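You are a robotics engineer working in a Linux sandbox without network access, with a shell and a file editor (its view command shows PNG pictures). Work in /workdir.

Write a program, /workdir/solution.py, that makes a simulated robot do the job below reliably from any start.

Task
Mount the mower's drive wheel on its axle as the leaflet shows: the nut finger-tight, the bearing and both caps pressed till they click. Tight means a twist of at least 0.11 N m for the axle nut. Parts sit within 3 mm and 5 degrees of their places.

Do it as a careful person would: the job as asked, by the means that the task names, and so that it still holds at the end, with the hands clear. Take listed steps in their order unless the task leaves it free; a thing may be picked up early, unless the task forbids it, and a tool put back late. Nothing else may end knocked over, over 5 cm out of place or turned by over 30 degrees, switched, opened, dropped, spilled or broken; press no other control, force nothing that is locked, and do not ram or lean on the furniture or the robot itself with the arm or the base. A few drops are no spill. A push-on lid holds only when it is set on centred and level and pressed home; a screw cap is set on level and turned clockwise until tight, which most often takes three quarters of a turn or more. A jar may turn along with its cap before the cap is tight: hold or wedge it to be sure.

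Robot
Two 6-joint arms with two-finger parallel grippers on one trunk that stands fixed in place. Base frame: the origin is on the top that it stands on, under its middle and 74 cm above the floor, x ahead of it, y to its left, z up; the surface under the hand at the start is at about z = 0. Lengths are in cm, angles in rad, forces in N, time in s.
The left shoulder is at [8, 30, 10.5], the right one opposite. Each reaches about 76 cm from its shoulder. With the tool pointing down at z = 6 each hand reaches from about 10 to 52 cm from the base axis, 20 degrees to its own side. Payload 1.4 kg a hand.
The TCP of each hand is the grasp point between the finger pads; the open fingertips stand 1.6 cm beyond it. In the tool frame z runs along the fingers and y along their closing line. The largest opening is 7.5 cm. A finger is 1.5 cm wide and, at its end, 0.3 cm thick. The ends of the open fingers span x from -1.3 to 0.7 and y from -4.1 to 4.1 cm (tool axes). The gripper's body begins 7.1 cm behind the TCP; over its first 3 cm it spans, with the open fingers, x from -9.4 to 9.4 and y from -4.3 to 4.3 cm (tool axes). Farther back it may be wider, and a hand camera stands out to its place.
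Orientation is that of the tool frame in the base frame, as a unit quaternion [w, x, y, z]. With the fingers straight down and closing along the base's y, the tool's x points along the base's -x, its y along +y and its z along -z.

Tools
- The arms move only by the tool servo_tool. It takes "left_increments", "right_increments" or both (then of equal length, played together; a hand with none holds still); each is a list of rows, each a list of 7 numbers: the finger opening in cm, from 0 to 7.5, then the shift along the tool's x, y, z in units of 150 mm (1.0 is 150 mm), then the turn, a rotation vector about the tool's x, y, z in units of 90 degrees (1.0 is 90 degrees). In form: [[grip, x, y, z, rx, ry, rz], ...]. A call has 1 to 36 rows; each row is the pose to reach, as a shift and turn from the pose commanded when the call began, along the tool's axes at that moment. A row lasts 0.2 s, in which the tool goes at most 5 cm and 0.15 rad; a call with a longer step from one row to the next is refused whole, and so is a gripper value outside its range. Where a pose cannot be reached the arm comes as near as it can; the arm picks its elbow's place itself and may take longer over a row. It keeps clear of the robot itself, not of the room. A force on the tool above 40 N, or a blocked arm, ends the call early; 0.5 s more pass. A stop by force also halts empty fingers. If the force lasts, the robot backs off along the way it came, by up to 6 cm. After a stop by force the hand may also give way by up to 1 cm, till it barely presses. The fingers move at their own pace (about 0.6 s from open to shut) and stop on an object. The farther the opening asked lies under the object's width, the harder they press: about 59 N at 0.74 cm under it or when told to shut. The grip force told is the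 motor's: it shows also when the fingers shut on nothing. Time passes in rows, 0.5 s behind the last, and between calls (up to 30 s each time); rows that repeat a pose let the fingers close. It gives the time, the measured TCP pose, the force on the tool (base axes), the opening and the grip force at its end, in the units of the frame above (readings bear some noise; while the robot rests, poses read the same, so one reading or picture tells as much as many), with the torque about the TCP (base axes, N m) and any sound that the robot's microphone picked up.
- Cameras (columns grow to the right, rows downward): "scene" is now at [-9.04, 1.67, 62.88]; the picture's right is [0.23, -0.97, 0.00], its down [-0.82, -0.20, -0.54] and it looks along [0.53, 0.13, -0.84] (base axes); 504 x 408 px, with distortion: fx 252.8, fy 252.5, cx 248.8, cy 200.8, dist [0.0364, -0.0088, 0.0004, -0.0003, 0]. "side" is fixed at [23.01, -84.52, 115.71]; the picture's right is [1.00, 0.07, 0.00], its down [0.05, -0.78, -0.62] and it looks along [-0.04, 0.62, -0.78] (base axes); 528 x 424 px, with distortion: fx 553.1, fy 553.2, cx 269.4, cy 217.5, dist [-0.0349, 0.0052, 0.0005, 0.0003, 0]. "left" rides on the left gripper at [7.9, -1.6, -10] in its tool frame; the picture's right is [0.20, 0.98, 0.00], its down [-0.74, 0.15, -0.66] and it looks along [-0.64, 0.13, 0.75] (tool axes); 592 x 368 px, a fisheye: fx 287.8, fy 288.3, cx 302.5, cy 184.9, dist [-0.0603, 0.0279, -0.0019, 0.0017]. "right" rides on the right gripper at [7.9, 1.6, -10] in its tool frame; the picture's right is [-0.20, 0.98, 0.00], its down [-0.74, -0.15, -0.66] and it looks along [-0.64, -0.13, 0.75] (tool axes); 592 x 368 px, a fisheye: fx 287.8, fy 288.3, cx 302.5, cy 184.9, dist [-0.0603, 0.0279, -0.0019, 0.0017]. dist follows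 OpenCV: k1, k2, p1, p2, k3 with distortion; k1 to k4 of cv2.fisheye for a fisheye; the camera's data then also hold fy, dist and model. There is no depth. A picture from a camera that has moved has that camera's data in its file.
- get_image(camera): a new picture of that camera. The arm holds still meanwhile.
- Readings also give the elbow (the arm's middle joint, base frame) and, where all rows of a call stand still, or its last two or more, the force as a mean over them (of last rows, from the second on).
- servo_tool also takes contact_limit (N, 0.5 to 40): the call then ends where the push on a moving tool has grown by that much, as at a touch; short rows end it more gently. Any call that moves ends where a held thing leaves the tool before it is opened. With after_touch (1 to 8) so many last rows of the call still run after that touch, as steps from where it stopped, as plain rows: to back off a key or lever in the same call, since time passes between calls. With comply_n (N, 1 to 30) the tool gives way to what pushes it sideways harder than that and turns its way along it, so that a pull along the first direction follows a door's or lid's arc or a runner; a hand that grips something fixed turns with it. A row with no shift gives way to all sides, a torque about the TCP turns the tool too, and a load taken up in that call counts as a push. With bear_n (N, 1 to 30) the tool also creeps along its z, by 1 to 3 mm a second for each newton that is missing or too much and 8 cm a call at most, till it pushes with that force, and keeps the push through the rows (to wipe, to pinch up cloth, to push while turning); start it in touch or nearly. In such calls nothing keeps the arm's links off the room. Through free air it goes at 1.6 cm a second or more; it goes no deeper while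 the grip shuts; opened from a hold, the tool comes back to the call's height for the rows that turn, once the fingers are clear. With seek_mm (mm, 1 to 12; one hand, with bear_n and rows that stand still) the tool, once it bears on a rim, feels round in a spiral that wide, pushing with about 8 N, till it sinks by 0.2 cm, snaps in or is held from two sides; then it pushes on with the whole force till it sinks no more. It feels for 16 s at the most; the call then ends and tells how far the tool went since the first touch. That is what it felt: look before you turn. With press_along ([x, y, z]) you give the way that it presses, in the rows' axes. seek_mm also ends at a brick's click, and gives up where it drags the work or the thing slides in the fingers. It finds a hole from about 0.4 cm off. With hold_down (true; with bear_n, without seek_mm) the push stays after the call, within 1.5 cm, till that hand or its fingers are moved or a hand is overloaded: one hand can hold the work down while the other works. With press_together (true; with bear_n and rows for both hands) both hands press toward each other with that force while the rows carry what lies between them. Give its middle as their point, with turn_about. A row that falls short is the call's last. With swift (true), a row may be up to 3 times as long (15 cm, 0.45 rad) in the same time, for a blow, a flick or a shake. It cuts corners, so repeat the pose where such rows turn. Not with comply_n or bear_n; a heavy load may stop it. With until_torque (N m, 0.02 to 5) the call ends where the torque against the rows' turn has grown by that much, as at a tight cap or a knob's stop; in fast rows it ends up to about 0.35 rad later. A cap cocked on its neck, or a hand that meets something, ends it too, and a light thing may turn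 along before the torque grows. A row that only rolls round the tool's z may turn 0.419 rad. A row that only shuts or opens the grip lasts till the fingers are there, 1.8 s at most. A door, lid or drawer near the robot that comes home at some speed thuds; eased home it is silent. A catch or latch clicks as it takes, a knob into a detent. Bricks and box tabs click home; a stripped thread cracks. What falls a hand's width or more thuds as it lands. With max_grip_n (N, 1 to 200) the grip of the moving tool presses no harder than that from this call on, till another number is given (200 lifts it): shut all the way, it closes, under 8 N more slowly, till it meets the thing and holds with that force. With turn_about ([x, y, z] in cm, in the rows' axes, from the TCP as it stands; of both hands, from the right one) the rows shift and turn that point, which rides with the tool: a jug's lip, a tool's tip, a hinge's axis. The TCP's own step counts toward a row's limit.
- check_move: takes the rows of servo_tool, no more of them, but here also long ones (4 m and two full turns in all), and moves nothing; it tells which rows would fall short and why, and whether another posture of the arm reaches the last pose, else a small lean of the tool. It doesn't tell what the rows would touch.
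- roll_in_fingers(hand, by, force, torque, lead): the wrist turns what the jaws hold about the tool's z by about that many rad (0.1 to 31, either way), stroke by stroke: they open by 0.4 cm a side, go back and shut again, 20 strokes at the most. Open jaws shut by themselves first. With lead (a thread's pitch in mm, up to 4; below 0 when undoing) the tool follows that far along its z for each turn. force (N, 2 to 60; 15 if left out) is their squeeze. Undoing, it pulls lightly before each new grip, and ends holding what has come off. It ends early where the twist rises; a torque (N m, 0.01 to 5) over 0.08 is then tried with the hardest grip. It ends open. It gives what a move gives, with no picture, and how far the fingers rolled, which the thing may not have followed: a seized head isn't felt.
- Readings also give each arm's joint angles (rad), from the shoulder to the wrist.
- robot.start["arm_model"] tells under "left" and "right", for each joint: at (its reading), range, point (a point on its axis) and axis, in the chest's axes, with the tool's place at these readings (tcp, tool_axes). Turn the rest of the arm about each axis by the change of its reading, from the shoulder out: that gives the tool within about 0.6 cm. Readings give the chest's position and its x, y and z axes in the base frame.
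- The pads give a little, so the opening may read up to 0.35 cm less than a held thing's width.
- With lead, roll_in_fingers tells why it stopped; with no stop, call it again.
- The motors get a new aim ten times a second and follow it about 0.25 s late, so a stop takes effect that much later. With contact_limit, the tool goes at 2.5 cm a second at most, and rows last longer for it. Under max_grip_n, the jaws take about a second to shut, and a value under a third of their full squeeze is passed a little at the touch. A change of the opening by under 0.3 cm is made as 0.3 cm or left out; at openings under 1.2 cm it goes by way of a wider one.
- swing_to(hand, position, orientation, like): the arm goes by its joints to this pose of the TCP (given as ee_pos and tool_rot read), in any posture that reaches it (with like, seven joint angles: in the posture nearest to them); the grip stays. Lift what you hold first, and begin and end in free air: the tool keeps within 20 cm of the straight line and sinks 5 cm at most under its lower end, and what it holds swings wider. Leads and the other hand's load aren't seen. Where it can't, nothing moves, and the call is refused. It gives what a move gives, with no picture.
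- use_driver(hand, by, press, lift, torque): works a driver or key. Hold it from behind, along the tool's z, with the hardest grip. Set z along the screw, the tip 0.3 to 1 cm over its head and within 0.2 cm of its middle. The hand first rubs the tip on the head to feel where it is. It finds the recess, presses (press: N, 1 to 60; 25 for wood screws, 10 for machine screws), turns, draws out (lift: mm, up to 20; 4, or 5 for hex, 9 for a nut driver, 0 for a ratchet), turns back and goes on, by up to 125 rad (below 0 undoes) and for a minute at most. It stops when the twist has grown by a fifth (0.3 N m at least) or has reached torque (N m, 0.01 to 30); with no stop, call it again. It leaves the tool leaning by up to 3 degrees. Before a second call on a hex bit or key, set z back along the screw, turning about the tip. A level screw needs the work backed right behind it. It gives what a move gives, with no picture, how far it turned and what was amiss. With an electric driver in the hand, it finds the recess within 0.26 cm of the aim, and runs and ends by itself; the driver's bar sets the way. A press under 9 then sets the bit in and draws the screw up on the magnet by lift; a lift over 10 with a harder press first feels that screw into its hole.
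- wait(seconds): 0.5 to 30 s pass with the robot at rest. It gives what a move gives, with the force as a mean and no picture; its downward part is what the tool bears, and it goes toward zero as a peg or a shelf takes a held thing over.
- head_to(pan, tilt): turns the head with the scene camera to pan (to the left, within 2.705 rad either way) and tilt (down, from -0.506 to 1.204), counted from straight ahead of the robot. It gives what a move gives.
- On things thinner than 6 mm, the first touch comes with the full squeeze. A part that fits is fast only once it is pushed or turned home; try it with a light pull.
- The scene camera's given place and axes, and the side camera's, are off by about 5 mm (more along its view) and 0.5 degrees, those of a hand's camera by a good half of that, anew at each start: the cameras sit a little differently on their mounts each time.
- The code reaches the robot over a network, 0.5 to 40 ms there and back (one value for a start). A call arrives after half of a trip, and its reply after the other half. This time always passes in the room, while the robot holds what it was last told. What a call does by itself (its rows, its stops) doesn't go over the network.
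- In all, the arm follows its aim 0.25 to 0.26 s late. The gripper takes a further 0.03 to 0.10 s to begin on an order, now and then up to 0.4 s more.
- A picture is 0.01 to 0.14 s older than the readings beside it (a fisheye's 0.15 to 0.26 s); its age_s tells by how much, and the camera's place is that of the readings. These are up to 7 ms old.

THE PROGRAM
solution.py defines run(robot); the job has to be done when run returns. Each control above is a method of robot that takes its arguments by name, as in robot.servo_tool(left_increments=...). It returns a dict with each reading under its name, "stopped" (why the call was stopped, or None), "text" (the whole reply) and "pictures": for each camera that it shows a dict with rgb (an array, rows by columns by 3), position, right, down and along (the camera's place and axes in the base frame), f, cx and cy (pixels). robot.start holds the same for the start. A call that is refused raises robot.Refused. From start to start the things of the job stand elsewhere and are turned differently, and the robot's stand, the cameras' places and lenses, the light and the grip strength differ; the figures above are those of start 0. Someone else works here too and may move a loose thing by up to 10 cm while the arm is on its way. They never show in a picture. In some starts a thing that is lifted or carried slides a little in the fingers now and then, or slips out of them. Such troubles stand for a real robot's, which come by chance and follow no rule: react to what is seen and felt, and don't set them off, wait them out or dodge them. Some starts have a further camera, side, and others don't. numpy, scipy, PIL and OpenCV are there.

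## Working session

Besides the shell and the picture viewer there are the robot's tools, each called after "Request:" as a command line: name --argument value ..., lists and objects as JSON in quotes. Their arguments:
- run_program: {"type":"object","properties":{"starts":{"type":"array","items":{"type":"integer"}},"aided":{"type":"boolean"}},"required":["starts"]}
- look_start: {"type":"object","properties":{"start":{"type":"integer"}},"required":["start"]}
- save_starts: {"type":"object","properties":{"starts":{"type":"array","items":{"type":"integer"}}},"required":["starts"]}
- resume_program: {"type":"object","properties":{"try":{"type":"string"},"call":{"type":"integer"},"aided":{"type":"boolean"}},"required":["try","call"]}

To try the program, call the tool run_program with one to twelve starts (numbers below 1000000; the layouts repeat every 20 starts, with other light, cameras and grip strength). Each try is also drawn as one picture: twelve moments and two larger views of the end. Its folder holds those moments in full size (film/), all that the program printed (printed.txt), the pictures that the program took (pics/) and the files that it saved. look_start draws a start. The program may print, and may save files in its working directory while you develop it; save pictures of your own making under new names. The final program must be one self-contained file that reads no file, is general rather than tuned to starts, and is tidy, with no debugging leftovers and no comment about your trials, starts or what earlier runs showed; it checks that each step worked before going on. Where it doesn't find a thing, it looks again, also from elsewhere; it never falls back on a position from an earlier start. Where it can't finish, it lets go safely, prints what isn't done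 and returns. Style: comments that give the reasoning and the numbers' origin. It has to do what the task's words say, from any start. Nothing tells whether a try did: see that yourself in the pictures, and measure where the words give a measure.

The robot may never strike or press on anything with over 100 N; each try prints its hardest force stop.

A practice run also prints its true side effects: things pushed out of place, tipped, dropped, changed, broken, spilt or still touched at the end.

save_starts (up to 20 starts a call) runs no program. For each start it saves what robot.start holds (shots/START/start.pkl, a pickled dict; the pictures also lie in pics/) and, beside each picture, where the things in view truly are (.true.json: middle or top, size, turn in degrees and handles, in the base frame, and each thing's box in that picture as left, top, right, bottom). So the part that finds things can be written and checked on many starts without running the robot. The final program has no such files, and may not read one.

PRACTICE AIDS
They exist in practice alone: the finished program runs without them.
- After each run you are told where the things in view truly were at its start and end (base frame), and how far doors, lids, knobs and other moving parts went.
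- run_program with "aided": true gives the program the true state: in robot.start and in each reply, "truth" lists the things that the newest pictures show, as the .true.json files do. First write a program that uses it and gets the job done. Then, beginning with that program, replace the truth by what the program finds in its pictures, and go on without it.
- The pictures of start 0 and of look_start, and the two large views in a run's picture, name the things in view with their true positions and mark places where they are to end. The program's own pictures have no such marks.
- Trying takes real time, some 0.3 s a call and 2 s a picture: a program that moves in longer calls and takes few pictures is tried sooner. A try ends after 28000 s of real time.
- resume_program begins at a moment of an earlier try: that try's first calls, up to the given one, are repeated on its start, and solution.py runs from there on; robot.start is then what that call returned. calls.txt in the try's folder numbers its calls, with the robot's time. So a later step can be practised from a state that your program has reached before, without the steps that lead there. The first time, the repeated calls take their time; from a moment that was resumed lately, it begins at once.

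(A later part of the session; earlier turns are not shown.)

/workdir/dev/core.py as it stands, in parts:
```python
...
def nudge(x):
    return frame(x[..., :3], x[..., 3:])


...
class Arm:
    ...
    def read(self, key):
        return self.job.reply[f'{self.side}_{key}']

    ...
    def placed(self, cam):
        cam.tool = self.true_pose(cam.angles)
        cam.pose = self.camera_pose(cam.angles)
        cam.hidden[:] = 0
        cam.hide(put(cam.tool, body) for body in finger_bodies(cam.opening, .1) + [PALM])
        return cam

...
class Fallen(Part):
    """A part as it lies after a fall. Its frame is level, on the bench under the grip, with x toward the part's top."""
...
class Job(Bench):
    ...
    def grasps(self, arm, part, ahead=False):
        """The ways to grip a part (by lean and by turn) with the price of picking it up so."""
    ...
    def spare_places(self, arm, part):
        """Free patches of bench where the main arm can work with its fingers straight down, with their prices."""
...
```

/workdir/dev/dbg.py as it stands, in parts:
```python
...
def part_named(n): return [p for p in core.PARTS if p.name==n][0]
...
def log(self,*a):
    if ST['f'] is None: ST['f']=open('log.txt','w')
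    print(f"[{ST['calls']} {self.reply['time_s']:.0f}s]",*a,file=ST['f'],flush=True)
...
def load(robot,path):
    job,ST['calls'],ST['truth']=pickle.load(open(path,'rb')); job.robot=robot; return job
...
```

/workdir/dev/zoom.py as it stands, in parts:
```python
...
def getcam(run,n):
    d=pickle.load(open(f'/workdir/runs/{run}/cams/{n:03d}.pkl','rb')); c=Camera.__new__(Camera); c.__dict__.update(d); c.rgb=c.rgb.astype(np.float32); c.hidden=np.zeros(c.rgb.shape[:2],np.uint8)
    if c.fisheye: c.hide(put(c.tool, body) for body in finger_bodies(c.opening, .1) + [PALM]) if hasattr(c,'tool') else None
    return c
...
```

```bash
cd /workdir && cat dev/drv_drop.py dev/lg.sh dev/t_drop.py dev/ed.py; head -5 solution.py; ls dev; cat build.py
```

```text
import sys
sys.path.insert(0,'/workdir/dev')
from dbg import *
import core, inspect as _i
ST['limit']=6000
START=int(os.getcwd().rsplit('start',1)[1])
PLAN=PLANS.get(START,{})      # part name -> fraction of the way to the seat
_send=Arm.send
def send(self,path,rest=0,**o):
    names=[f.function for f in _i.stack()[:5]]
    if self.load and self.load.name in PLAN and 'travel' in names and 'hover' in names:
        f=PLAN.pop(self.load.name); P=self.forward(path)[:,:3,3]
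        d=np.r_[0,np.cumsum(norm(np.diff(P[:,:2],axis=0),axis=1))]
        k=int(np.searchsorted(d,d[-1]*f if f>0 else d[-1]+f).clip(1,len(path)-1))
        _send(self,path[:k+1]); self.job.log('INJECT DROP',self.load.name,np.round(self.pose[:3,3],1))
        self.grip=min(7.5,self.read('opening')+1.); _send(self,np.array([self.aim]*3))
        self.aim=self.angles
        raise Trouble('injected drop')
    return _send(self,path,rest,**o)
Arm.send=send
_retrieve=Job.retrieve
def retrieve(self,part):
    try: return _retrieve(self,part)
    finally:
        if part.name in ST['truth']: tr(self,part.name)
Job.retrieve=retrieve
_near=Bench.make_out_near
def near_(self,cams,part,at):
    self.log('WHERE',part.name,np.round(at,1))
    if part.name in ST['truth']: tr(self,part.name)
    return _near(self,cams,part,at)
Bench.make_out_near=near_
#!/bin/bash
# lg.sh run from to [n]
grep -v -e "calibrate" -e "  fit .* held" -e " seat:" -e "stopped: None {}" /workdir/runs/$1/log.txt | cut -c1-${W:-190} | awk "/$2/,/${3:-zzzz}/" | head -${4:-70}
import sys; sys.path.insert(0,'/workdir/dev')
from zoom import *
import glob
def state(run,call):
    best=None
    for l in open(f'/workdir/runs/{run}/log.txt'):
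        if '== saved' in l and int(l.split('at call')[1].split()[0])<=call: best=l.split('saved ')[1].split()[0]
    return load(None,f'/workdir/runs/{run}/state_{best}.pkl')
for run in sys.argv[1:]:
    L=open(f'/workdir/runs/{run}/log.txt').read().splitlines(); done=set()
    for i,l in enumerate(L):
        if ' lying ' in l and ' lying ' not in L[i-1]:
            pics=[int(x.split(' pic ')[1].split()[0]) for x in L[i:i+3] if ' lying ' in x]
            part=part_named(l.split(' lying ')[1].split(':')[0].rsplit(' ',1)[0]); call=int(l[1:].split()[0])
            cams=[getcam(run,n) for n in pics]; t=cams[-1].truth[part.name]
            key=(part.name,t['tilt'],round(t['centre'][2]),round(float(l.split('share ')[1][:4])>.6))
            if key in done: continue
            done.add(key)
            job=state(run,call); job.places.pop(part,None); job.log=lambda *a:print('     ',*a)
            for cam in cams:
                arm=[a for a in job.arms if a.side==cam.side][0]; arm.error=cam.error; arm.placed(cam)
            at=cams[-1].tool[:3,3]+(3,-2,0); t0=time.time()
            print(run,call,part.name,'truth',t['centre'],t['tilt'],'looked at',np.round(cams[-1].tool[:3,3],1))
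            fits=job.make_out_near(cams,part,at)
            print('   ->',fits and (np.round(fits[0].pose[:3,3],1),round(np.degrees(np.arccos(fits[0].pose[2,2].clip(-1,1))))),f'{time.time()-t0:.0f}s',flush=True)
def sub(p,pairs):
    p='/workdir/src/'+p; s=open(p).read()
    for a,b in pairs:
        assert s.count(a)==1,(p,a,s.count(a))
        s=s.replace(a,b)
    open(p,'w').write(s)
def between(p,a,b,new):
    p='/workdir/src/'+p; s=open(p).read(); assert s.count(a)==1,(a,s.count(a)); i=s.index(a); j=s.index(b,i+1) if b else len(s)
    open(p,'w').write(s[:i]+new+s[j:])
PLANS={0: {'pinion gear': 0.5, 'axle nut': -4}, 1: {'pinion cap': -3, 'wheel bearing': -5}, 3: {'dust shield': -9, 'pinion gear': -4, 'hub cap': -5}, 7: {'drive wheel': -13, 'pinion cap': 0.6, 'wheel bearing': 0.6}, 8: {'drive wheel': 0.3, 'axle nut': -8, 'hub cap': -9}, 13: {'wheel bearing': -2, 'axle nut': -2}, 2: {'dust shield': -4, 'hub cap': -2}, 4: {'drive wheel': -6, 'wheel bearing': -10}, 5: {'dust shield': -13, 'pinion cap': -1.5}, 6: {'pinion gear': -1.5, 'axle nut': -11}, 10: {'drive wheel': -17, 'hub cap': -12}, 18: {'pinion cap': -9, 'wheel bearing': -8}}
import sys
sys.path.insert(0,'/workdir/dev')
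from dbg import *
import core, inspect as _i
__pycache__
armmask.py
cam.py
core.py
crop.py
data.py
dbg.py
drv_drop.py
drv_full.py
dry.py
ed.py
edge.py
evalspots.py
ex.py
fallback1.py
geo_board.py
geo_board2.py
geo_finger.py
geo_parts.py
geo_s.py
geo_w2.py
hole.py
hull.py
kin.py
lg.sh
maps.py
mont.py
plans.py
sag.py
sag2.py
sag3.py
sag4.py
sig.py
sig2.py
t_drop.py
t_far.py
t_pose.py
t_room.py
views.pkl
zoom.py
import glob,sys,re
src=''.join(open(f).read() for f in sorted(glob.glob('/workdir/src/[a-z]_*.py')))
open('/workdir/dev/core.py','w').write(src)
if 'final' in sys.argv:
    out=''.join(l for l in src.splitlines(True) if not l.rstrip().endswith('# DBG'))
    open('/workdir/solution.py','w').write(out)
```

```bash
cd /workdir && for s in 4 7 10; do echo == $s; grep -n "TROUBLE\|DROP\|drop" runs/038_start$s/log.txt | cut -c1-200 | head -30; done; ls runs/038_start4
```

```text
== 4
132:[99 181s] TROUBLE pinion gear the pinion gear is not where it was seen
232:[182 296s] TROUBLE drive wheel the drive wheel is not gripped: the opening is 4.7 cm
259:[205 348s] INJECT DROP drive wheel [35.4 30.8 17.2]
260:[206 350s] TROUBLE drive wheel injected drop
282:[218 370s] TROUBLE drive wheel the fallen drive wheel lies out of reach
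304:[230 406s] TROUBLE drive wheel the fallen drive wheel lies out of reach
326:[242 442s] TROUBLE drive wheel the fallen drive wheel lies out of reach
348:[254 480s] TROUBLE drive wheel the fallen drive wheel lies out of reach
370:[266 515s] TROUBLE drive wheel the fallen drive wheel lies out of reach
392:[278 551s] TROUBLE drive wheel the fallen drive wheel lies out of reach
414:[290 585s] TROUBLE drive wheel the fallen drive wheel lies out of reach
== 7
251:[201 343s] INJECT DROP pinion cap [38.  20.1  8.3]
252:[202 345s] TROUBLE pinion cap injected drop
405:[325 564s] INJECT DROP drive wheel [32.2 39.  16. ]
406:[326 565s] TROUBLE drive wheel injected drop
428:[338 587s] TROUBLE drive wheel the fallen drive wheel lies out of reach
450:[350 623s] TROUBLE drive wheel the fallen drive wheel lies out of reach
472:[362 658s] TROUBLE drive wheel the fallen drive wheel lies out of reach
494:[374 694s] TROUBLE drive wheel the fallen drive wheel lies out of reach
516:[386 729s] TROUBLE drive wheel the fallen drive wheel lies out of reach
538:[398 764s] TROUBLE drive wheel the fallen drive wheel lies out of reach
560:[410 799s] TROUBLE drive wheel the fallen drive wheel lies out of reach
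582:[422 834s] TROUBLE drive wheel the fallen drive wheel lies out of reach
== 10
302:[258 411s] INJECT DROP drive wheel [29.2 30.2 14.5]
303:[259 412s] TROUBLE drive wheel injected drop
325:[271 434s] TROUBLE drive wheel the fallen drive wheel lies out of reach
347:[283 471s] TROUBLE drive wheel the fallen drive wheel lies out of reach
369:[295 507s] TROUBLE drive wheel the fallen drive wheel lies out of reach
391:[307 545s] TROUBLE drive wheel the fallen drive wheel lies out of reach
413:[319 583s] TROUBLE drive wheel the fallen drive wheel lies out of reach
435:[331 619s] TROUBLE drive wheel the fallen drive wheel lies out of reach
457:[343 654s] TROUBLE drive wheel the fallen drive wheel lies out of reach
479:[355 691s] TROUBLE drive wheel the fallen drive wheel lies out of reach
calls.txt
cams
film
film.png
fits
log.txt
pics
printed.txt
solution.py
state_before_drive_wheel.pkl
state_before_dust_shield.pkl
state_before_pinion_cap.pkl
state_before_pinion_gear.pkl
state_surveyed.pkl
```

```bash
cd /workdir && sed -n 255,284p runs/038_start4/log.txt | cut -c1-220; cat dev/dbg.py; cat dev/zoom.py
```

```text
[202 342s]   fit 64 pic 60 held drive wheel: share 0.94 seen 0.82 [32.65 61.63  0.01  0.21  0.   -0.62]
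[204 344s]   load moved [ 0.    0.    0.    0.04 -0.05 -0.  ] opening 4.06
[204 344s]   fit 65 pic 61 held drive wheel: share 0.92 seen 0.82 [32.34 61.2   1.91 -0.93  0.78 -0.65]
[204 344s]   travel left 51 [[32.4, 61.4, 8.3], [32.0, 26.5, 19.0], [32.0, 26.5, 14.9]]
[205 348s] INJECT DROP drive wheel [35.4 30.8 17.2]
[206 350s] TROUBLE drive wheel injected drop
[209 353s]   travel left 8 [[32.4, 26.5, 13.5]]
[211 355s]   seat moved [ 0.07 -0.05  0.04 -0.01 -0.11 -0.08] 27
[211 355s]   fit 66 pic 62 seat: share 0.90 seen 0.10 [32.49 26.44  0.04 -0.01 -0.11 -0.2 ]
[211 355s]   fit 67 pic 62 seated drive wheel: share 0.22 seen 0.93 [32.85 26.41  2.61 -0.03 -0.06 -0.2 ]
[211 355s]   seated [ 0.37 -0.03 -0.13 -0.02  0.05  0.  ]
[211 355s]   travel left 10 [[35.6, 30.8, 15.0]]
[213 360s]   travel left 14 [[35.6, 30.8, 15.0], [35.6, 30.8, 15.0], [35.6, 30.8, 15.0]]
[216 366s]   travel left 6 [[35.6, 30.8, 15.0], [35.6, 30.8, 15.0], [35.6, 30.8, 15.0]]
[218 370s] WHERE drive wheel [35.6 30.8 12. ]
[218 370s] TRUTH drive wheel [32.5, 31.5, 6.0] -105.0 24 [-0.7, 12.8]
[218 370s]   candidate [33.4 31.6  3.3] 44.5 [0.56 0.84 0.54]
[218 370s]   fit 68 pic 63 lying drive wheel 33: share 0.56 seen 0.98 [ 33.37  31.57   3.27 -16.68  18.78  87.33]
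[218 370s]   fit 69 pic 64 lying drive wheel 68: share 0.84 seen 0.86 [ 33.48  31.01   3.92 -17.49  18.89  89.03]
[218 370s]   fit 70 pic 65 lying drive wheel 32: share 0.54 seen 0.95 [ 33.69  31.45   3.31 -16.98  16.96  86.87]
[218 370s]   fit 71 pic 63 fallen drive wheel: share 0.96 seen 0.98 [33.44 32.68 -0.05 -0.43  0.43 88.54]
[218 370s] calibrate left [0.3 2.1 2.1 1.1 1.1 1.4 0.8 1.9 2.  1.2 1.5 3. ] dq [-0.24  0.59  1.34  3.65  0.   -2.99  0.42  1.25] foot [ 3.24  0.28 -0.07] [ 0.25 -1.21] mount [-0.18  0.2  -0.58] last [33.436 32.747  1.545
[218 370s]   fit 72 pic 64 fallen drive wheel: share 0.83 seen 0.85 [33.53 32.56 -0.01 -0.03  0.02 88.13]
[218 370s] calibrate left [2.  2.1 1.1 1.1 1.4 0.8 1.9 2.  1.2 1.5 3.8 1.8] dq [-0.23  0.49  1.42  3.64 -0.02 -2.93  0.46  1.25] foot [ 3.29  0.3  -0.07] [ 0.26 -1.2 ] mount [-0.18  0.2  -0.59] last [33.484 32.629  1.545
[218 370s]   fit 73 pic 65 fallen drive wheel: share 0.93 seen 0.94 [33.5  32.73 -0.01 -0.23  0.25 88.23]
[218 370s] calibrate left [2.  1.1 1.1 1.4 0.8 1.9 2.  1.2 1.5 3.3 2.7 2.6] dq [-0.21  0.5   1.41  3.65 -0.   -2.88  0.46  1.26] foot [ 3.29  0.3  -0.07] [ 0.27 -1.21] mount [-0.18  0.19 -0.59] last [33.486 32.675  1.543
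[218 370s] TRUTH drive wheel [32.5, 31.5, 6.0] -105.0 24 [-0.7, 12.8]
[218 370s] TROUBLE drive wheel the fallen drive wheel lies out of reach
[221 389s]   travel left 7 [[32.4, 26.5, 13.5]]
[223 392s]   seat moved [ 0.04 -0.07  0.06 -0.05 -0.13 -0.11] 28
import sys,pickle,time,os,json
sys.path.insert(0,'/workdir/dev')
import core
from core import *
np.set_printoptions(suppress=True,precision=3,linewidth=220)
Part.__reduce__=lambda s:(part_named,(s.name,))
def part_named(n): return [p for p in core.PARTS if p.name==n][0]
ST=dict(f=None,calls=0,shots=0,n=0,truth={},t0=time.time())
def log(self,*a):
    if ST['f'] is None: ST['f']=open('log.txt','w')
    print(f"[{ST['calls']} {self.reply['time_s']:.0f}s]",*a,file=ST['f'],flush=True)
def note(self,name,args,reply):
    ST['calls']+=1
    if time.time()-ST['t0']>ST.get('limit',900): raise SystemExit('real-time guard')
    for t in reply.get('truth') or []: ST['truth'][t['name']]=t
    if name=='get_image': return
    if name=='check_move':
        if 'every row' not in reply['text']: log(self,'   check',reply['text'][:150])
        return
    for k in reply:
        if 'out of reach' in k: log(self,'   SHORT',k[:5],reply[k])
    extra={k:v for k,v in reply.items() if not k.startswith(('left','right','chest','head','time','text','truth','pict','stopped','arm_m'))}
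    if reply.get('stopped') or extra or name not in('servo_tool','head_to') or any(k for k in args if not k.endswith('increments')):
        log(self,'   call',name,{k:v for k,v in args.items() if not k.endswith('increments')},'stopped:',reply.get('stopped'),extra)
def record(self,arm,cam):
    ST['shots']+=1; os.makedirs('cams',exist_ok=True)
    d=dict(cam.__dict__); d['rgb']=cam.rgb.astype(np.uint8); d.pop('hidden'); d['side']=arm.side if arm else 'scene'; d['truth']=dict(ST['truth'])
    if arm: d.update(error=arm.error.copy(),load=arm.load and arm.load.name,hold=arm.hold)
    cam.number=ST['shots']; pickle.dump(d,open(f"cams/{ST['shots']:03d}.pkl",'wb'))
def show(self,cam,tag,fit,zoom=None):
    ST['n']+=1; os.makedirs('fits',exist_ok=True)
    log(self,f"  fit {ST['n']} pic {getattr(cam,'number',0)} {tag}: share {fit.share:.2f} seen {fit.seen:.2f}",np.round(twist(fit.pose)*[1,1,1,57.3,57.3,57.3],2))
    uv=cam.project(fit.points); lo=np.clip(uv.min(0)-25,0,[500,300]).astype(int); hi=np.clip(uv.max(0)+25,lo+20,cam.rgb.shape[1::-1]).astype(int)
    sc=min(5,560/(hi-lo)[0],400/(hi-lo)[1])
    im=cv2.resize(np.clip(cam.rgb[lo[1]:hi[1],lo[0]:hi[0],::-1]*1.4,0,255).astype(np.uint8),None,fx=sc,fy=sc,interpolation=cv2.INTER_CUBIC)
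    seen=cam.sees(uv)
    for u,ok,s in zip(uv,fit.agree,seen):
        if np.abs(u).max()<3000: cv2.circle(im,tuple(np.round((u-lo+.5)*sc-.5).astype(int).tolist()),1,(0,255,0) if ok else (255,0,255) if s else (255,128,0),-1)
    if cam.fisheye: im=im[::-1,::-1]
    cv2.imwrite(f"fits/{ST['n']:03d}_{tag.replace(' ','_')}.png",im)
    pickle.dump((getattr(cam,'number',0),tag,inv(cam.pose)@fit.pose,cam.hidden.astype(bool),fit.share),open(f"fits/{ST['n']:03d}.pkl",'wb'))
def save(job,name):
    r,job.robot=job.robot,None; rep=job.reply; job.reply={k:v for k,v in rep.items() if k!='pictures'}
    pickle.dump((job,ST['calls'],ST['truth']),open(f'state_{name}.pkl','wb')); job.robot=r; job.reply=rep
    job.log('== saved',name,'at call',ST['calls'],'real',round(time.time()-ST['t0']))
def load(robot,path):
    job,ST['calls'],ST['truth']=pickle.load(open(path,'rb')); job.robot=robot; return job
Bench.log=log; Bench.note=note; Bench.record=record; Bench.show=show; Bench.save=save
def tr(job,name):
    t=ST['truth'][name]; job.log('TRUTH',name,t['centre'],t['yaw'],t['tilt'],t['foot_top_z'])
def cheat(job,part):
    job.call('get_image',camera='scene'); t=ST['truth'][part.name]; job.places[part]=Place(*t['centre'][:2],rad(t['yaw']+{SHIELD:90,NUT:30}.get(part,0)))
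def fetch(job,part):
    for k in range(3):
        try: return job.fetch(part)
        except Trouble as e:
            job.log('TROUBLE',e); a=job.busy; a.line(raised(a.wanted,2)); cheat(job,part)
def peek(job,part):
    job.busy.look(); tr(job,part.name)
import sys; sys.path.insert(0,'/workdir/dev')
from dbg import *
def getcam(run,n):
    d=pickle.load(open(f'/workdir/runs/{run}/cams/{n:03d}.pkl','rb')); c=Camera.__new__(Camera); c.__dict__.update(d); c.rgb=c.rgb.astype(np.float32); c.hidden=np.zeros(c.rgb.shape[:2],np.uint8)
    if c.fisheye: c.hide(put(c.tool, body) for body in finger_bodies(c.opening, .1) + [PALM]) if hasattr(c,'tool') else None
    return c
def tile(cam,uv,h,text,fit=None,size=240):
    sc=size/(2*h); M=np.array([[sc,0,size/2-sc*uv[0]],[0,sc,size/2-sc*uv[1]]])
    im=cv2.warpAffine(np.clip(cam.rgb[...,::-1]*1.4,0,255).astype(np.uint8),M,(size,size),flags=cv2.INTER_CUBIC)
    if fit:
        for u,ok in zip(cam.project(fit.points),fit.agree): cv2.circle(im,tuple(np.round(M@[*u,1]).astype(int).tolist()),1,(0,255,0) if ok else (255,0,255),-1)
    im=np.ascontiguousarray(im[::-1,::-1]); cv2.putText(im,text,(3,12),0,.4,(0,255,255)); return im
def sheet(ims,c,out='/tmp/m.png'):
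    while len(ims)%c: ims.append(ims[0]*0)
    cv2.imwrite(out,np.vstack([np.hstack(ims[i:i+c]) for i in range(0,len(ims),c)]))
def views(run):
    job=load(None,sorted(__import__('glob').glob(f'/workdir/runs/{run}/state_*.pkl'))[0])
    for l in open(f'/workdir/runs/{run}/log.txt'):
        if 'VIEW' in l:
            w=l.split('VIEW')[1].split(); part=part_named(' '.join(w[1:-1])); cam=getcam(run,int(w[-1]))
            arm=[a for a in job.arms if a.side==cam.side][0]; arm.error=cam.error; arm.placed(cam)
            yield part,cam,cam.truth[part.name]
```

```bash
cd /workdir && cat > dev/t_opt.py <<'EOF'
import sys; sys.path.insert(0,'/workdir/dev')
from zoom import *
def state(run,call):
    best=None
    for l in open(f'/workdir/runs/{run}/log.txt'):
        if '== saved' in l and int(l.split('at call')[1].split()[0])<=call: best=l.split('saved ')[1].split()[0]
    return load(None,f'/workdir/runs/{run}/state_{best}.pkl')
def first_lying(run,name=None,skip=0):
    L=open(f'/workdir/runs/{run}/log.txt').read().splitlines()
    for i,l in enumerate(L):
        if ' lying ' in l and ' lying ' not in L[i-1]:
            part=part_named(l.split(' lying ')[1].split(':')[0].rsplit(' ',1)[0]); call=int(l[1:].split()[0])
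            if name and part.name!=name: continue
            if skip: skip-=1; continue
            rows=[x for x in L[i:i+3] if ' lying ' in x]
            best=max(rows,key=lambda x:float(x.split(':')[0].rsplit(' ',1)[1]))
            v=np.array([float(t) for t in best.rsplit('[',1)[1].strip(']').split()]); pose=nudge(v/[1,1,1,57.3,57.3,57.3])
            cams=[getcam(run,int(x.split(' pic ')[1].split()[0])) for x in rows]
            job=state(run,call); job.places.pop(part,None); job.log=lambda *a:print('     ',*a)
            for cam in cams:
                arm=[a for a in job.arms if a.side==cam.side][0]; arm.error=cam.error; arm.placed(cam)
            job.busy=arm
            return job,arm,part,pose,cams
if __name__=='__main__':
  for run in sys.argv[1:]:
    job,arm,part,pose,cams=first_lying(run,'drive wheel')
    f=Fallen(part,pose); job.places[f]=f.rests
    print(run,'radius',f.radius,'shape',f.shape,'tips',f.tips,'clear',f.clearance)
    for a in job.arms:
        g,p=job.grasps(a,f); s,c=job.spare_places(a,f)
        print(a.side,'grasp min',p.min(),'spots',len(s))
        s,c=job.spare_places(a,part); print('  upright spots',len(s))
EOF
python3 build.py; python3 dev/t_opt.py 038_start4 038_start7 038_start10 038_start8
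```

```text
038_start4 radius 9.927663599187257 shape [(np.float64(9.927663599187257), np.float64(-0.16941648931312345), np.float64(4.3693079401078725))] tips 3.579901812309795 clear 1.4894061277980775
left grasp min 3.995753033602982 spots 2
  upright spots 1
right grasp min inf spots 1
  upright spots 1
038_start7 radius 10.414005576306442 shape [(np.float64(10.414005576306442), np.float64(-0.05380679598398452), np.float64(7.495609053133288))] tips 5.177357496239598 clear 3.0182515568936905
left grasp min 5.135425596458351 spots 0
  upright spots 1
right grasp min inf spots 0
  upright spots 0
038_start10 radius 10.409574975646219 shape [(np.float64(10.409574975646219), np.float64(-0.07485430966615891), np.float64(7.437559624755171))] tips 5.138174353194152 clear 2.999385271561019
left grasp min 4.4184940237317205 spots 0
  upright spots 0
right grasp min inf spots 0
  upright spots 0
038_start8 radius 10.402053336611909 shape [(np.float64(10.402053336611909), np.float64(-0.08411048710197777), np.float64(7.369493694959725))] tips 5.100596628925871 clear 2.968897066033854
left grasp min 3.707688334358935 spots 22
  upright spots 24
right grasp min inf spots 3
  upright spots 4
```

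```bash
cd /workdir && W=230 dev/lg.sh 038_start13 "INJECT DROP axle nut" zzzz 60
```

```text
[326 521s] INJECT DROP axle nut [31.9 14.9 15.1]
[327 522s] TROUBLE axle nut injected drop
[330 525s]   travel left 11 [[32.0, 15.0, 15.7], [32.7, 16.3, 13.5], [32.7, 16.3, 13.5]]
[332 530s]   seat moved [ 0.04 -0.08 -0.1   0.07 -0.12 -0.  ] 116
[332 530s]   fit 97 pic 78 seated axle nut: share 0.38 seen 1.00 [32.29 16.09  7.32  0.09 -0.15 27.84]
[332 530s]   seated [-0.47 -0.09  0.05  0.05 -0.02 28.27]
[332 530s]   travel left 9 [[32.1, 15.2, 12.0]]
[334 534s]   travel left 21 [[32.1, 15.2, 12.0], [32.1, 15.2, 15.5], [32.1, 15.2, 12.0]]
[337 541s]   travel left 10 [[32.1, 15.2, 12.0]]
[339 545s] WHERE axle nut [32.1 15.2 13.1]
[339 545s] TRUTH axle nut [29.1, 11.1, 6.4] 99.0 99 [5.3, 7.5]
[339 545s]   candidate [30.2 11.9  6.8] 14.4 [0.52 0.71 0.82]
[339 545s]   candidate [35.8 10.7  5.5] -2.5 [0.42 0.38 0.33]
[339 545s]   candidate [31.8 15.7  7.3] 1.7 [0.42 0.4  0.54]
[339 545s]   candidate [27.  19.7  5.6] -2.4 [0.38 0.48 0.46]
[339 545s]   fit 98 pic 79 lying axle nut 6: share 0.53 seen 1.00 [ 30.17  11.93   6.78  68.78  82.91 -58.17]
[339 545s]   fit 99 pic 80 lying axle nut 12: share 0.71 seen 1.00 [ 30.29  11.99   6.62  65.34  81.44 -57.52]
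[339 545s]   fit 100 pic 81 lying axle nut 25: share 0.82 seen 1.00 [ 30.27  11.95   6.52  70.61  80.99 -60.71]
[339 545s]   fit 101 pic 79 fallen axle nut: share 0.47 seen 1.00 [ 30.35  11.09  -0.08  -0.06  -0.05 -81.15]
[339 545s]   fit 102 pic 80 fallen axle nut: share 0.65 seen 1.00 [ 30.42  11.01  -0.03  -0.09  -0.12 -83.09]
[339 545s]   fit 103 pic 81 fallen axle nut: share 0.84 seen 1.00 [ 30.42  11.04  -0.12   0.01   0.01 -83.59]
[340 545s]    check right hand would fall short: row 6, 7 (row 6: the arm would meet the other arm; short by 5.5 cm and 0.157 rad; no clear posture reaches the last pose 
[340 545s] choose fallen axle nut 226 right False lean 32
[340 545s]   travel left 57 [[29.5, 16.7, 15.5], [11.2, 49.3, 15.0], [11.2, 49.3, 15.0]]
[341 563s]   travel right 93 [[11.2, -49.3, 15.0], [20.0, -7.0, 15.5], [30.5, 10.2, 10.9]]
[345 574s]   settled 1 [-0.04  0.02  0.1  -0.16  0.06 -0.2 ] lag [  1.8   7.2   9.4 -10.7   3.4   4.7]
[346 574s]   fit 104 pic 82 fallen axle nut: share 0.53 seen 1.00 [ 30.24  11.32  -0.05   0.1    0.08 -80.74]
[352 581s]   settled 4 [ 0.53 -0.11  0.57  0.08  0.99 -0.01] lag [  6.   70.5  37.8 -40.   39.9 -19.2]
[352 581s] TRUTH axle nut [28.9, 11.2, 6.3] 90.0 101 [5.2, 7.4]
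[352 581s] TROUBLE axle nut something keeps the right hand from [30.5 10.2  7.3]
[355 586s]   travel right 93 [[23.6, -0.9, 15.5], [11.2, -49.3, 15.0], [11.2, -49.3, 15.0]]
[357 594s]   travel left 53 [[11.2, 49.3, 15.0], [32.7, 16.3, 13.5], [32.7, 16.3, 13.5]]
[359 599s]   seat moved [ 0.08 -0.06 -0.09  0.01 -0.16 -0.  ] 106
[359 599s]   fit 106 pic 83 seated axle nut: share 0.50 seen 1.00 [32.51 15.97  7.53 -0.06 -0.15 54.88]
[359 599s]   seated [-0.28 -0.23  0.25  0.01  0.   55.3 ]
[359 599s]   travel left 12 [[30.3, 12.0, 12.0]]
[361 602s]   travel left 20 [[30.3, 12.0, 12.0], [30.3, 12.0, 15.5], [30.3, 12.0, 12.0]]
[364 609s]   travel left 9 [[30.3, 12.0, 12.0], [30.3, 12.0, 12.0], [30.3, 12.0, 12.0]]
[366 613s] WHERE axle nut [30.3 12.   6.5]
[366 613s] TRUTH axle nut [28.8, 11.3, 6.4] 95.0 99 [5.3, 7.5]
[366 613s]   candidate [39.4  3.9  1.7] 3.1 [0.42 0.48 0.54]
[366 613s]   candidate [29.9 12.   6.6] 13.8 [0.57 0.65 0.91]
[366 613s]   candidate [31.8 15.3  7.2] 3.8 [0.52 0.54 0.4 ]
[366 613s]   candidate [35.1  5.   1.7] -1.0 [0.48 0.42 0.36]
[366 613s]   fit 107 pic 84 lying axle nut 7: share 0.57 seen 1.00 [ 29.87  12.01   6.6   69.77  80.47 -61.6 ]
[366 613s]   fit 108 pic 85 lying axle nut 9: share 0.65 seen 1.00 [ 30.13  12.13   6.62  74.37  83.53 -61.39]
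[366 613s]   fit 109 pic 86 lying axle nut 25: share 0.91 seen 1.00 [ 29.99  12.19   6.58  70.21  78.85 -63.25]
[366 613s]   fit 110 pic 84 fallen axle nut: share 0.60 seen 1.00 [ 30.    11.18  -0.12  -0.01   0.01 -84.8 ]
[366 613s]   fit 111 pic 85 fallen axle nut: share 0.75 seen 1.00 [ 30.18  11.28  -0.02  -0.06  -0.04 -85.87]
[366 613s]   fit 112 pic 86 fallen axle nut: share 0.88 seen 1.00 [ 30.13  11.28  -0.17   0.07   0.05 -85.3 ]
[367 613s]    check right hand would fall short: row 6, 7 (row 6: the arm would meet the other arm; short by 16.5 cm and 0.471 rad; no clear posture reaches the last pose
[367 613s] choose fallen axle nut 229 right False lean 24
[367 613s]   travel left 60 [[27.7, 13.9, 15.5], [11.2, 49.3, 15.0], [11.2, 49.3, 15.0]]
[368 630s]   travel right 94 [[11.2, -49.3, 15.0], [19.8, -6.8, 15.5], [30.2, 10.6, 10.9]]
[372 642s]   settled 1 [-0.07  0.05  0.04 -0.15 -0.1   0.07] lag [ 2.5  1.9  6.7 -7.6 -2.   3.3]
[373 642s]   fit 113 pic 87 fallen axle nut: share 0.56 seen 1.00 [ 29.92  11.57  -0.17   0.13   0.13 -82.52]
[379 648s]   settled 4 [ 0.29 -0.04  0.79 -0.27  0.5   0.03] lag [ 10.2  76.6  29.4 -52.2  -4.8  -3.7]
[379 648s] TRUTH axle nut [28.7, 11.3, 6.3] 87.0 101 [5.2, 7.4]
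[379 648s] TROUBLE axle nut something keeps the right hand from [30.  10.9  7.3]
[382 654s]   travel right 94 [[23.4, -0.8, 15.5], [11.2, -49.3, 15.0], [11.2, -49.3, 15.0]]
```

```bash
cd /workdir && W=230 dev/lg.sh 038_start0 "INJECT DROP pinion gear" zzzz 60
```

```text
[192 344s] INJECT DROP pinion gear [33.5 41.9 17.7]
[193 345s]    call servo_tool {} stopped: None {'heard': 'thud'}
[193 345s] TROUBLE pinion gear injected drop
[196 348s]   travel left 55 [[33.5, 41.9, 19.0], [28.1, 16.2, 24.0], [28.1, 16.2, 13.5]]
[198 352s]   seat moved [-0.03 -0.03 -0.02  0.15  0.03 -0.06] 130
[198 352s]   fit 52 pic 60 seated pinion gear: share 0.42 seen 1.00 [33.6  16.57  2.6   0.11  0.04 11.11]
[198 352s]   seated [ 0.51  0.43  0.05 -0.04  0.02 11.11]
[198 352s]   travel left 110 [[28.1, 16.2, 13.5], [33.8, 42.1, 24.0], [33.8, 42.1, 15.0]]
[200 357s] WHERE pinion gear [33.8 42.1 15.8]
[200 357s] TRUTH pinion gear [33.2, 42.3, 3.5] 41.0 0 [2.8, 4.2]
[200 357s]   candidate [30.1 44.6  5.8] 18.2 [0.6]
[200 357s]   candidate [34.6 42.5  2.9] 34.7 [0.85]
[200 357s]   candidate [25.9 48.6  4.2] 4.4 [0.6]
[200 357s]   candidate [33.5 40.6  4.3] 11.9 [0.75]
[200 357s]   fit 53 pic 61 lying pinion gear 35: share 0.85 seen 1.00 [34.61 42.54  2.86 -1.44  1.67 96.46]
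[200 357s]   fit 54 pic 61 fallen pinion gear: share 0.86 seen 1.00 [34.6  42.55  0.02 -0.02  0.03 88.87]
[201 357s] choose fallen pinion gear 923 left False lean 2
[201 357s]   travel left 1879 [[33.8, 42.1, 15.0], [34.6, 42.6, 15.5], [34.6, 42.6, 7.6]]
[204 368s]   settled 1 [-0.   -0.08  0.27  0.15  0.32 -0.1 ] lag [-0.  17.2 13.2 -9.1 -2.9  4.6]
[205 368s]   fit 55 pic 62 fallen pinion gear: share 0.83 seen 1.00 [34.7  42.6  -0.05  0.04  0.03 88.72]
[211 374s]   settled 4 [-0.09  0.03  0.81 -0.48  0.58 -0.01] lag [   4.9   94.1   72.1 -104.4    7.3   14.8]
[211 374s] TRUTH pinion gear [33.2, 42.3, 3.5] 41.0 0 [2.8, 4.2]
[211 374s] TROUBLE pinion gear something keeps the left hand from [34.7 42.6  4.7]
[214 380s]   travel left 560 [[34.6, 42.6, 19.0], [28.1, 16.2, 19.0], [28.1, 16.2, 13.5]]
[216 384s]   seat moved [ 0.   -0.05 -0.05  0.11 -0.   -0.1 ] 127
[216 384s]   fit 57 pic 63 seated pinion gear: share 0.35 seen 1.00 [32.97 15.64  2.5   0.15  0.01 15.19]
[216 384s]   seated [-0.15 -0.48 -0.03  0.04  0.03 15.22]
[216 384s]   travel left 180 [[28.1, 16.2, 15.5], [34.6, 42.5, 24.0], [34.6, 42.5, 18.0]]
[219 391s]   travel left 383 [[34.6, 42.5, 19.0], [34.6, 42.5, 24.0], [34.6, 42.5, 18.0]]
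[222 398s]   travel left 164 [[34.6, 42.5, 18.0], [34.6, 42.5, 19.0], [34.6, 42.5, 15.0]]
[224 402s] WHERE pinion gear [34.6 42.5  2.9]
[224 402s] TRUTH pinion gear [33.2, 42.3, 3.5] 41.0 0 [2.8, 4.2]
[224 402s]   candidate [34.7 42.4  2.8] 42.9 [0.94 0.99 0.95]
[224 402s]   candidate [30.7 44.4  5.7] 15.6 [0.74 0.49 0.56]
[224 402s]   candidate [32.1 39.6  4.5] 9.6 [0.7  0.54 0.86]
[224 402s]   candidate [27.4 40.3  4.3] 6.7 [0.75 0.56 0.67]
[224 402s]   fit 58 pic 64 lying pinion gear 41: share 0.94 seen 1.00 [34.69 42.45  2.75 -0.62  0.28 96.49]
[224 402s]   fit 59 pic 65 lying pinion gear 48: share 0.99 seen 1.00 [34.67 42.62  2.81  0.6   0.09 96.86]
[224 402s]   fit 60 pic 66 lying pinion gear 40: share 0.95 seen 1.00 [34.69 42.61  2.77  0.3   0.8  96.97]
[224 402s]   fit 61 pic 64 fallen pinion gear: share 0.94 seen 1.00 [ 34.68  42.5   -0.17  -0.01  -0.03 -33.76]
[224 402s]   fit 62 pic 65 fallen pinion gear: share 1.00 seen 1.00 [ 34.72  42.6   -0.15  -0.01  -0.04 -33.5 ]
[224 402s]   fit 63 pic 66 fallen pinion gear: share 0.96 seen 1.00 [ 34.78  42.67  -0.19  -0.02  -0.05 -33.28]
[225 402s] choose fallen pinion gear 922 left False lean 1
[225 402s]   travel left 1877 [[34.6, 42.6, 15.0], [34.7, 42.6, 15.5], [34.7, 42.6, 7.3]]
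[228 421s]   settled 1 [ 0.   -0.12  0.16  0.05  0.23 -0.16] lag [  1.5  19.1  13.2 -10.5  -3.4   4. ]
[229 421s]   fit 64 pic 67 fallen pinion gear: share 0.80 seen 1.00 [ 34.72  42.52  -0.03  -0.14  -0.08 -33.02]
[235 428s]   settled 4 [-0.2  -0.08  0.68 -0.04  0.01 -0.2 ] lag [  13.4  113.5   78.8 -109.    -3.7   31. ]
[235 428s] TRUTH pinion gear [33.2, 42.3, 3.5] 41.0 0 [2.8, 4.2]
[235 428s] TROUBLE pinion gear something keeps the left hand from [34.7 42.6  4.6]
[238 433s]   travel left 472 [[34.6, 43.0, 19.0], [28.1, 16.2, 19.0], [28.1, 16.2, 13.5]]
[240 437s]   seat moved [-0.02 -0.07 -0.02  0.23  0.02 -0.09] 127
[240 437s]   fit 66 pic 68 seated pinion gear: share 0.47 seen 1.00 [33.1  15.62  2.58  0.18  0.1  27.17]
[240 437s]   seated [-0.   -0.48  0.02 -0.05  0.13 27.14]
[240 437s]   travel left 175 [[28.1, 16.2, 15.5], [34.7, 42.6, 24.0], [34.7, 42.6, 18.0]]
[243 444s]   travel left 371 [[34.7, 42.6, 19.0], [34.7, 42.6, 24.0], [34.7, 42.6, 18.0]]
[246 451s]   travel left 101 [[34.7, 42.6, 18.0], [34.7, 42.6, 19.0], [34.7, 42.6, 18.0]]
[248 456s] WHERE pinion gear [34.7 42.6  2.8]
[248 456s] TRUTH pinion gear [33.2, 42.3, 3.5] 41.0 0 [2.8, 4.2]
[248 456s]   candidate [34.8 42.4  2.8] 42.3 [0.91 0.98 0.89]
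[248 456s]   candidate [30.8 44.5  5.7] 15.8 [0.71 0.55 0.59]
```

```bash
cd /workdir && cat dev/crop.py dev/mont.py | head -40; python3 - <<'EOF'
import sys; sys.path.insert(0,'/workdir/dev')
from zoom import *
ims=[]
for run,n in (('038_start0',61),('038_start0',62),('038_start13',81),('038_start13',82)):
    c=getcam(run,n); ims.append(np.clip(c.rgb[::-1,::-1,::-1]*1.3,0,255).astype(np.uint8))
cv2.imwrite('/tmp/m.png',np.vstack([np.hstack(ims[:2]),np.hstack(ims[2:])]))
EOF
```

```text
import sys,pickle,cv2,numpy as np
# crop.py out run:n:cx,cy,half ...
ims=[]
for a in sys.argv[2:]:
    p=a.split(':'); d=pickle.load(open(f'/workdir/runs/{p[0]}/cams/{int(p[1]):03d}.pkl','rb')); im=d['rgb'][...,::-1]
    if len(p)>2:
        x,y,h=map(int,p[2].split(',')); im=cv2.resize(im[max(y-h,0):y+h,max(x-h,0):x+h],(400,400),interpolation=cv2.INTER_CUBIC)
    im=np.clip(im*1.4,0,255).astype(np.uint8)
    if d['fisheye']: im=im[::-1,::-1]
    im=np.ascontiguousarray(im); cv2.putText(im,a,(3,12),0,.4,(0,255,255)); ims.append(im)
c=3 if len(ims[0][0])<=400 else 2
while len(ims)%c: ims.append(ims[0]*0)
cv2.imwrite(sys.argv[1],np.vstack([np.hstack(ims[i:i+c]) for i in range(0,len(ims),c)]))
import sys, cv2, numpy as np
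def mont(files,out,cols=2,scale=1.0,rot=False,crop=None,gain=1.0):
    ims=[]
    for f in files:
        im=cv2.imread(f) if isinstance(f,str) else f
        if crop: im=im[crop[1]:crop[3],crop[0]:crop[2]]
        if rot: im=im[::-1,::-1]
        im=np.clip(im.astype(np.float32)*gain,0,255).astype(np.uint8)
        im=cv2.resize(im,None,fx=scale,fy=scale,interpolation=cv2.INTER_CUBIC)
        if isinstance(f,str): cv2.putText(im,f.split('/')[-1][:-4],(3,14),0,.5,(0,255,255),1)
        ims.append(im)
    h=max(i.shape[0] for i in ims); w=max(i.shape[1] for i in ims)
    rows=(len(ims)+cols-1)//cols
    W=np.zeros((rows*h,cols*w,3),np.uint8)
    for k,i in enumerate(ims): W[k//cols*h:k//cols*h+i.shape[0],k%cols*w:k%cols*w+i.shape[1]]=i
    cv2.imwrite(out,W)
if __name__=='__main__':
    import argparse
    a=argparse.ArgumentParser(); a.add_argument('f',nargs='+'); a.add_argument('-o',default='/tmp/a.png'); a.add_argument('-c',type=int,default=2); a.add_argument('-s',type=float,default=1); a.add_argument('-r',action='store_true'); a.add_argument('-g',type=float,default=1); a.add_argument('--crop',type=lambda s:[int(x) for x in s.split(',')])
    a=a.parse_args(); mont(a.f,a.o,a.c,a.s,a.r,a.crop,a.g)
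```

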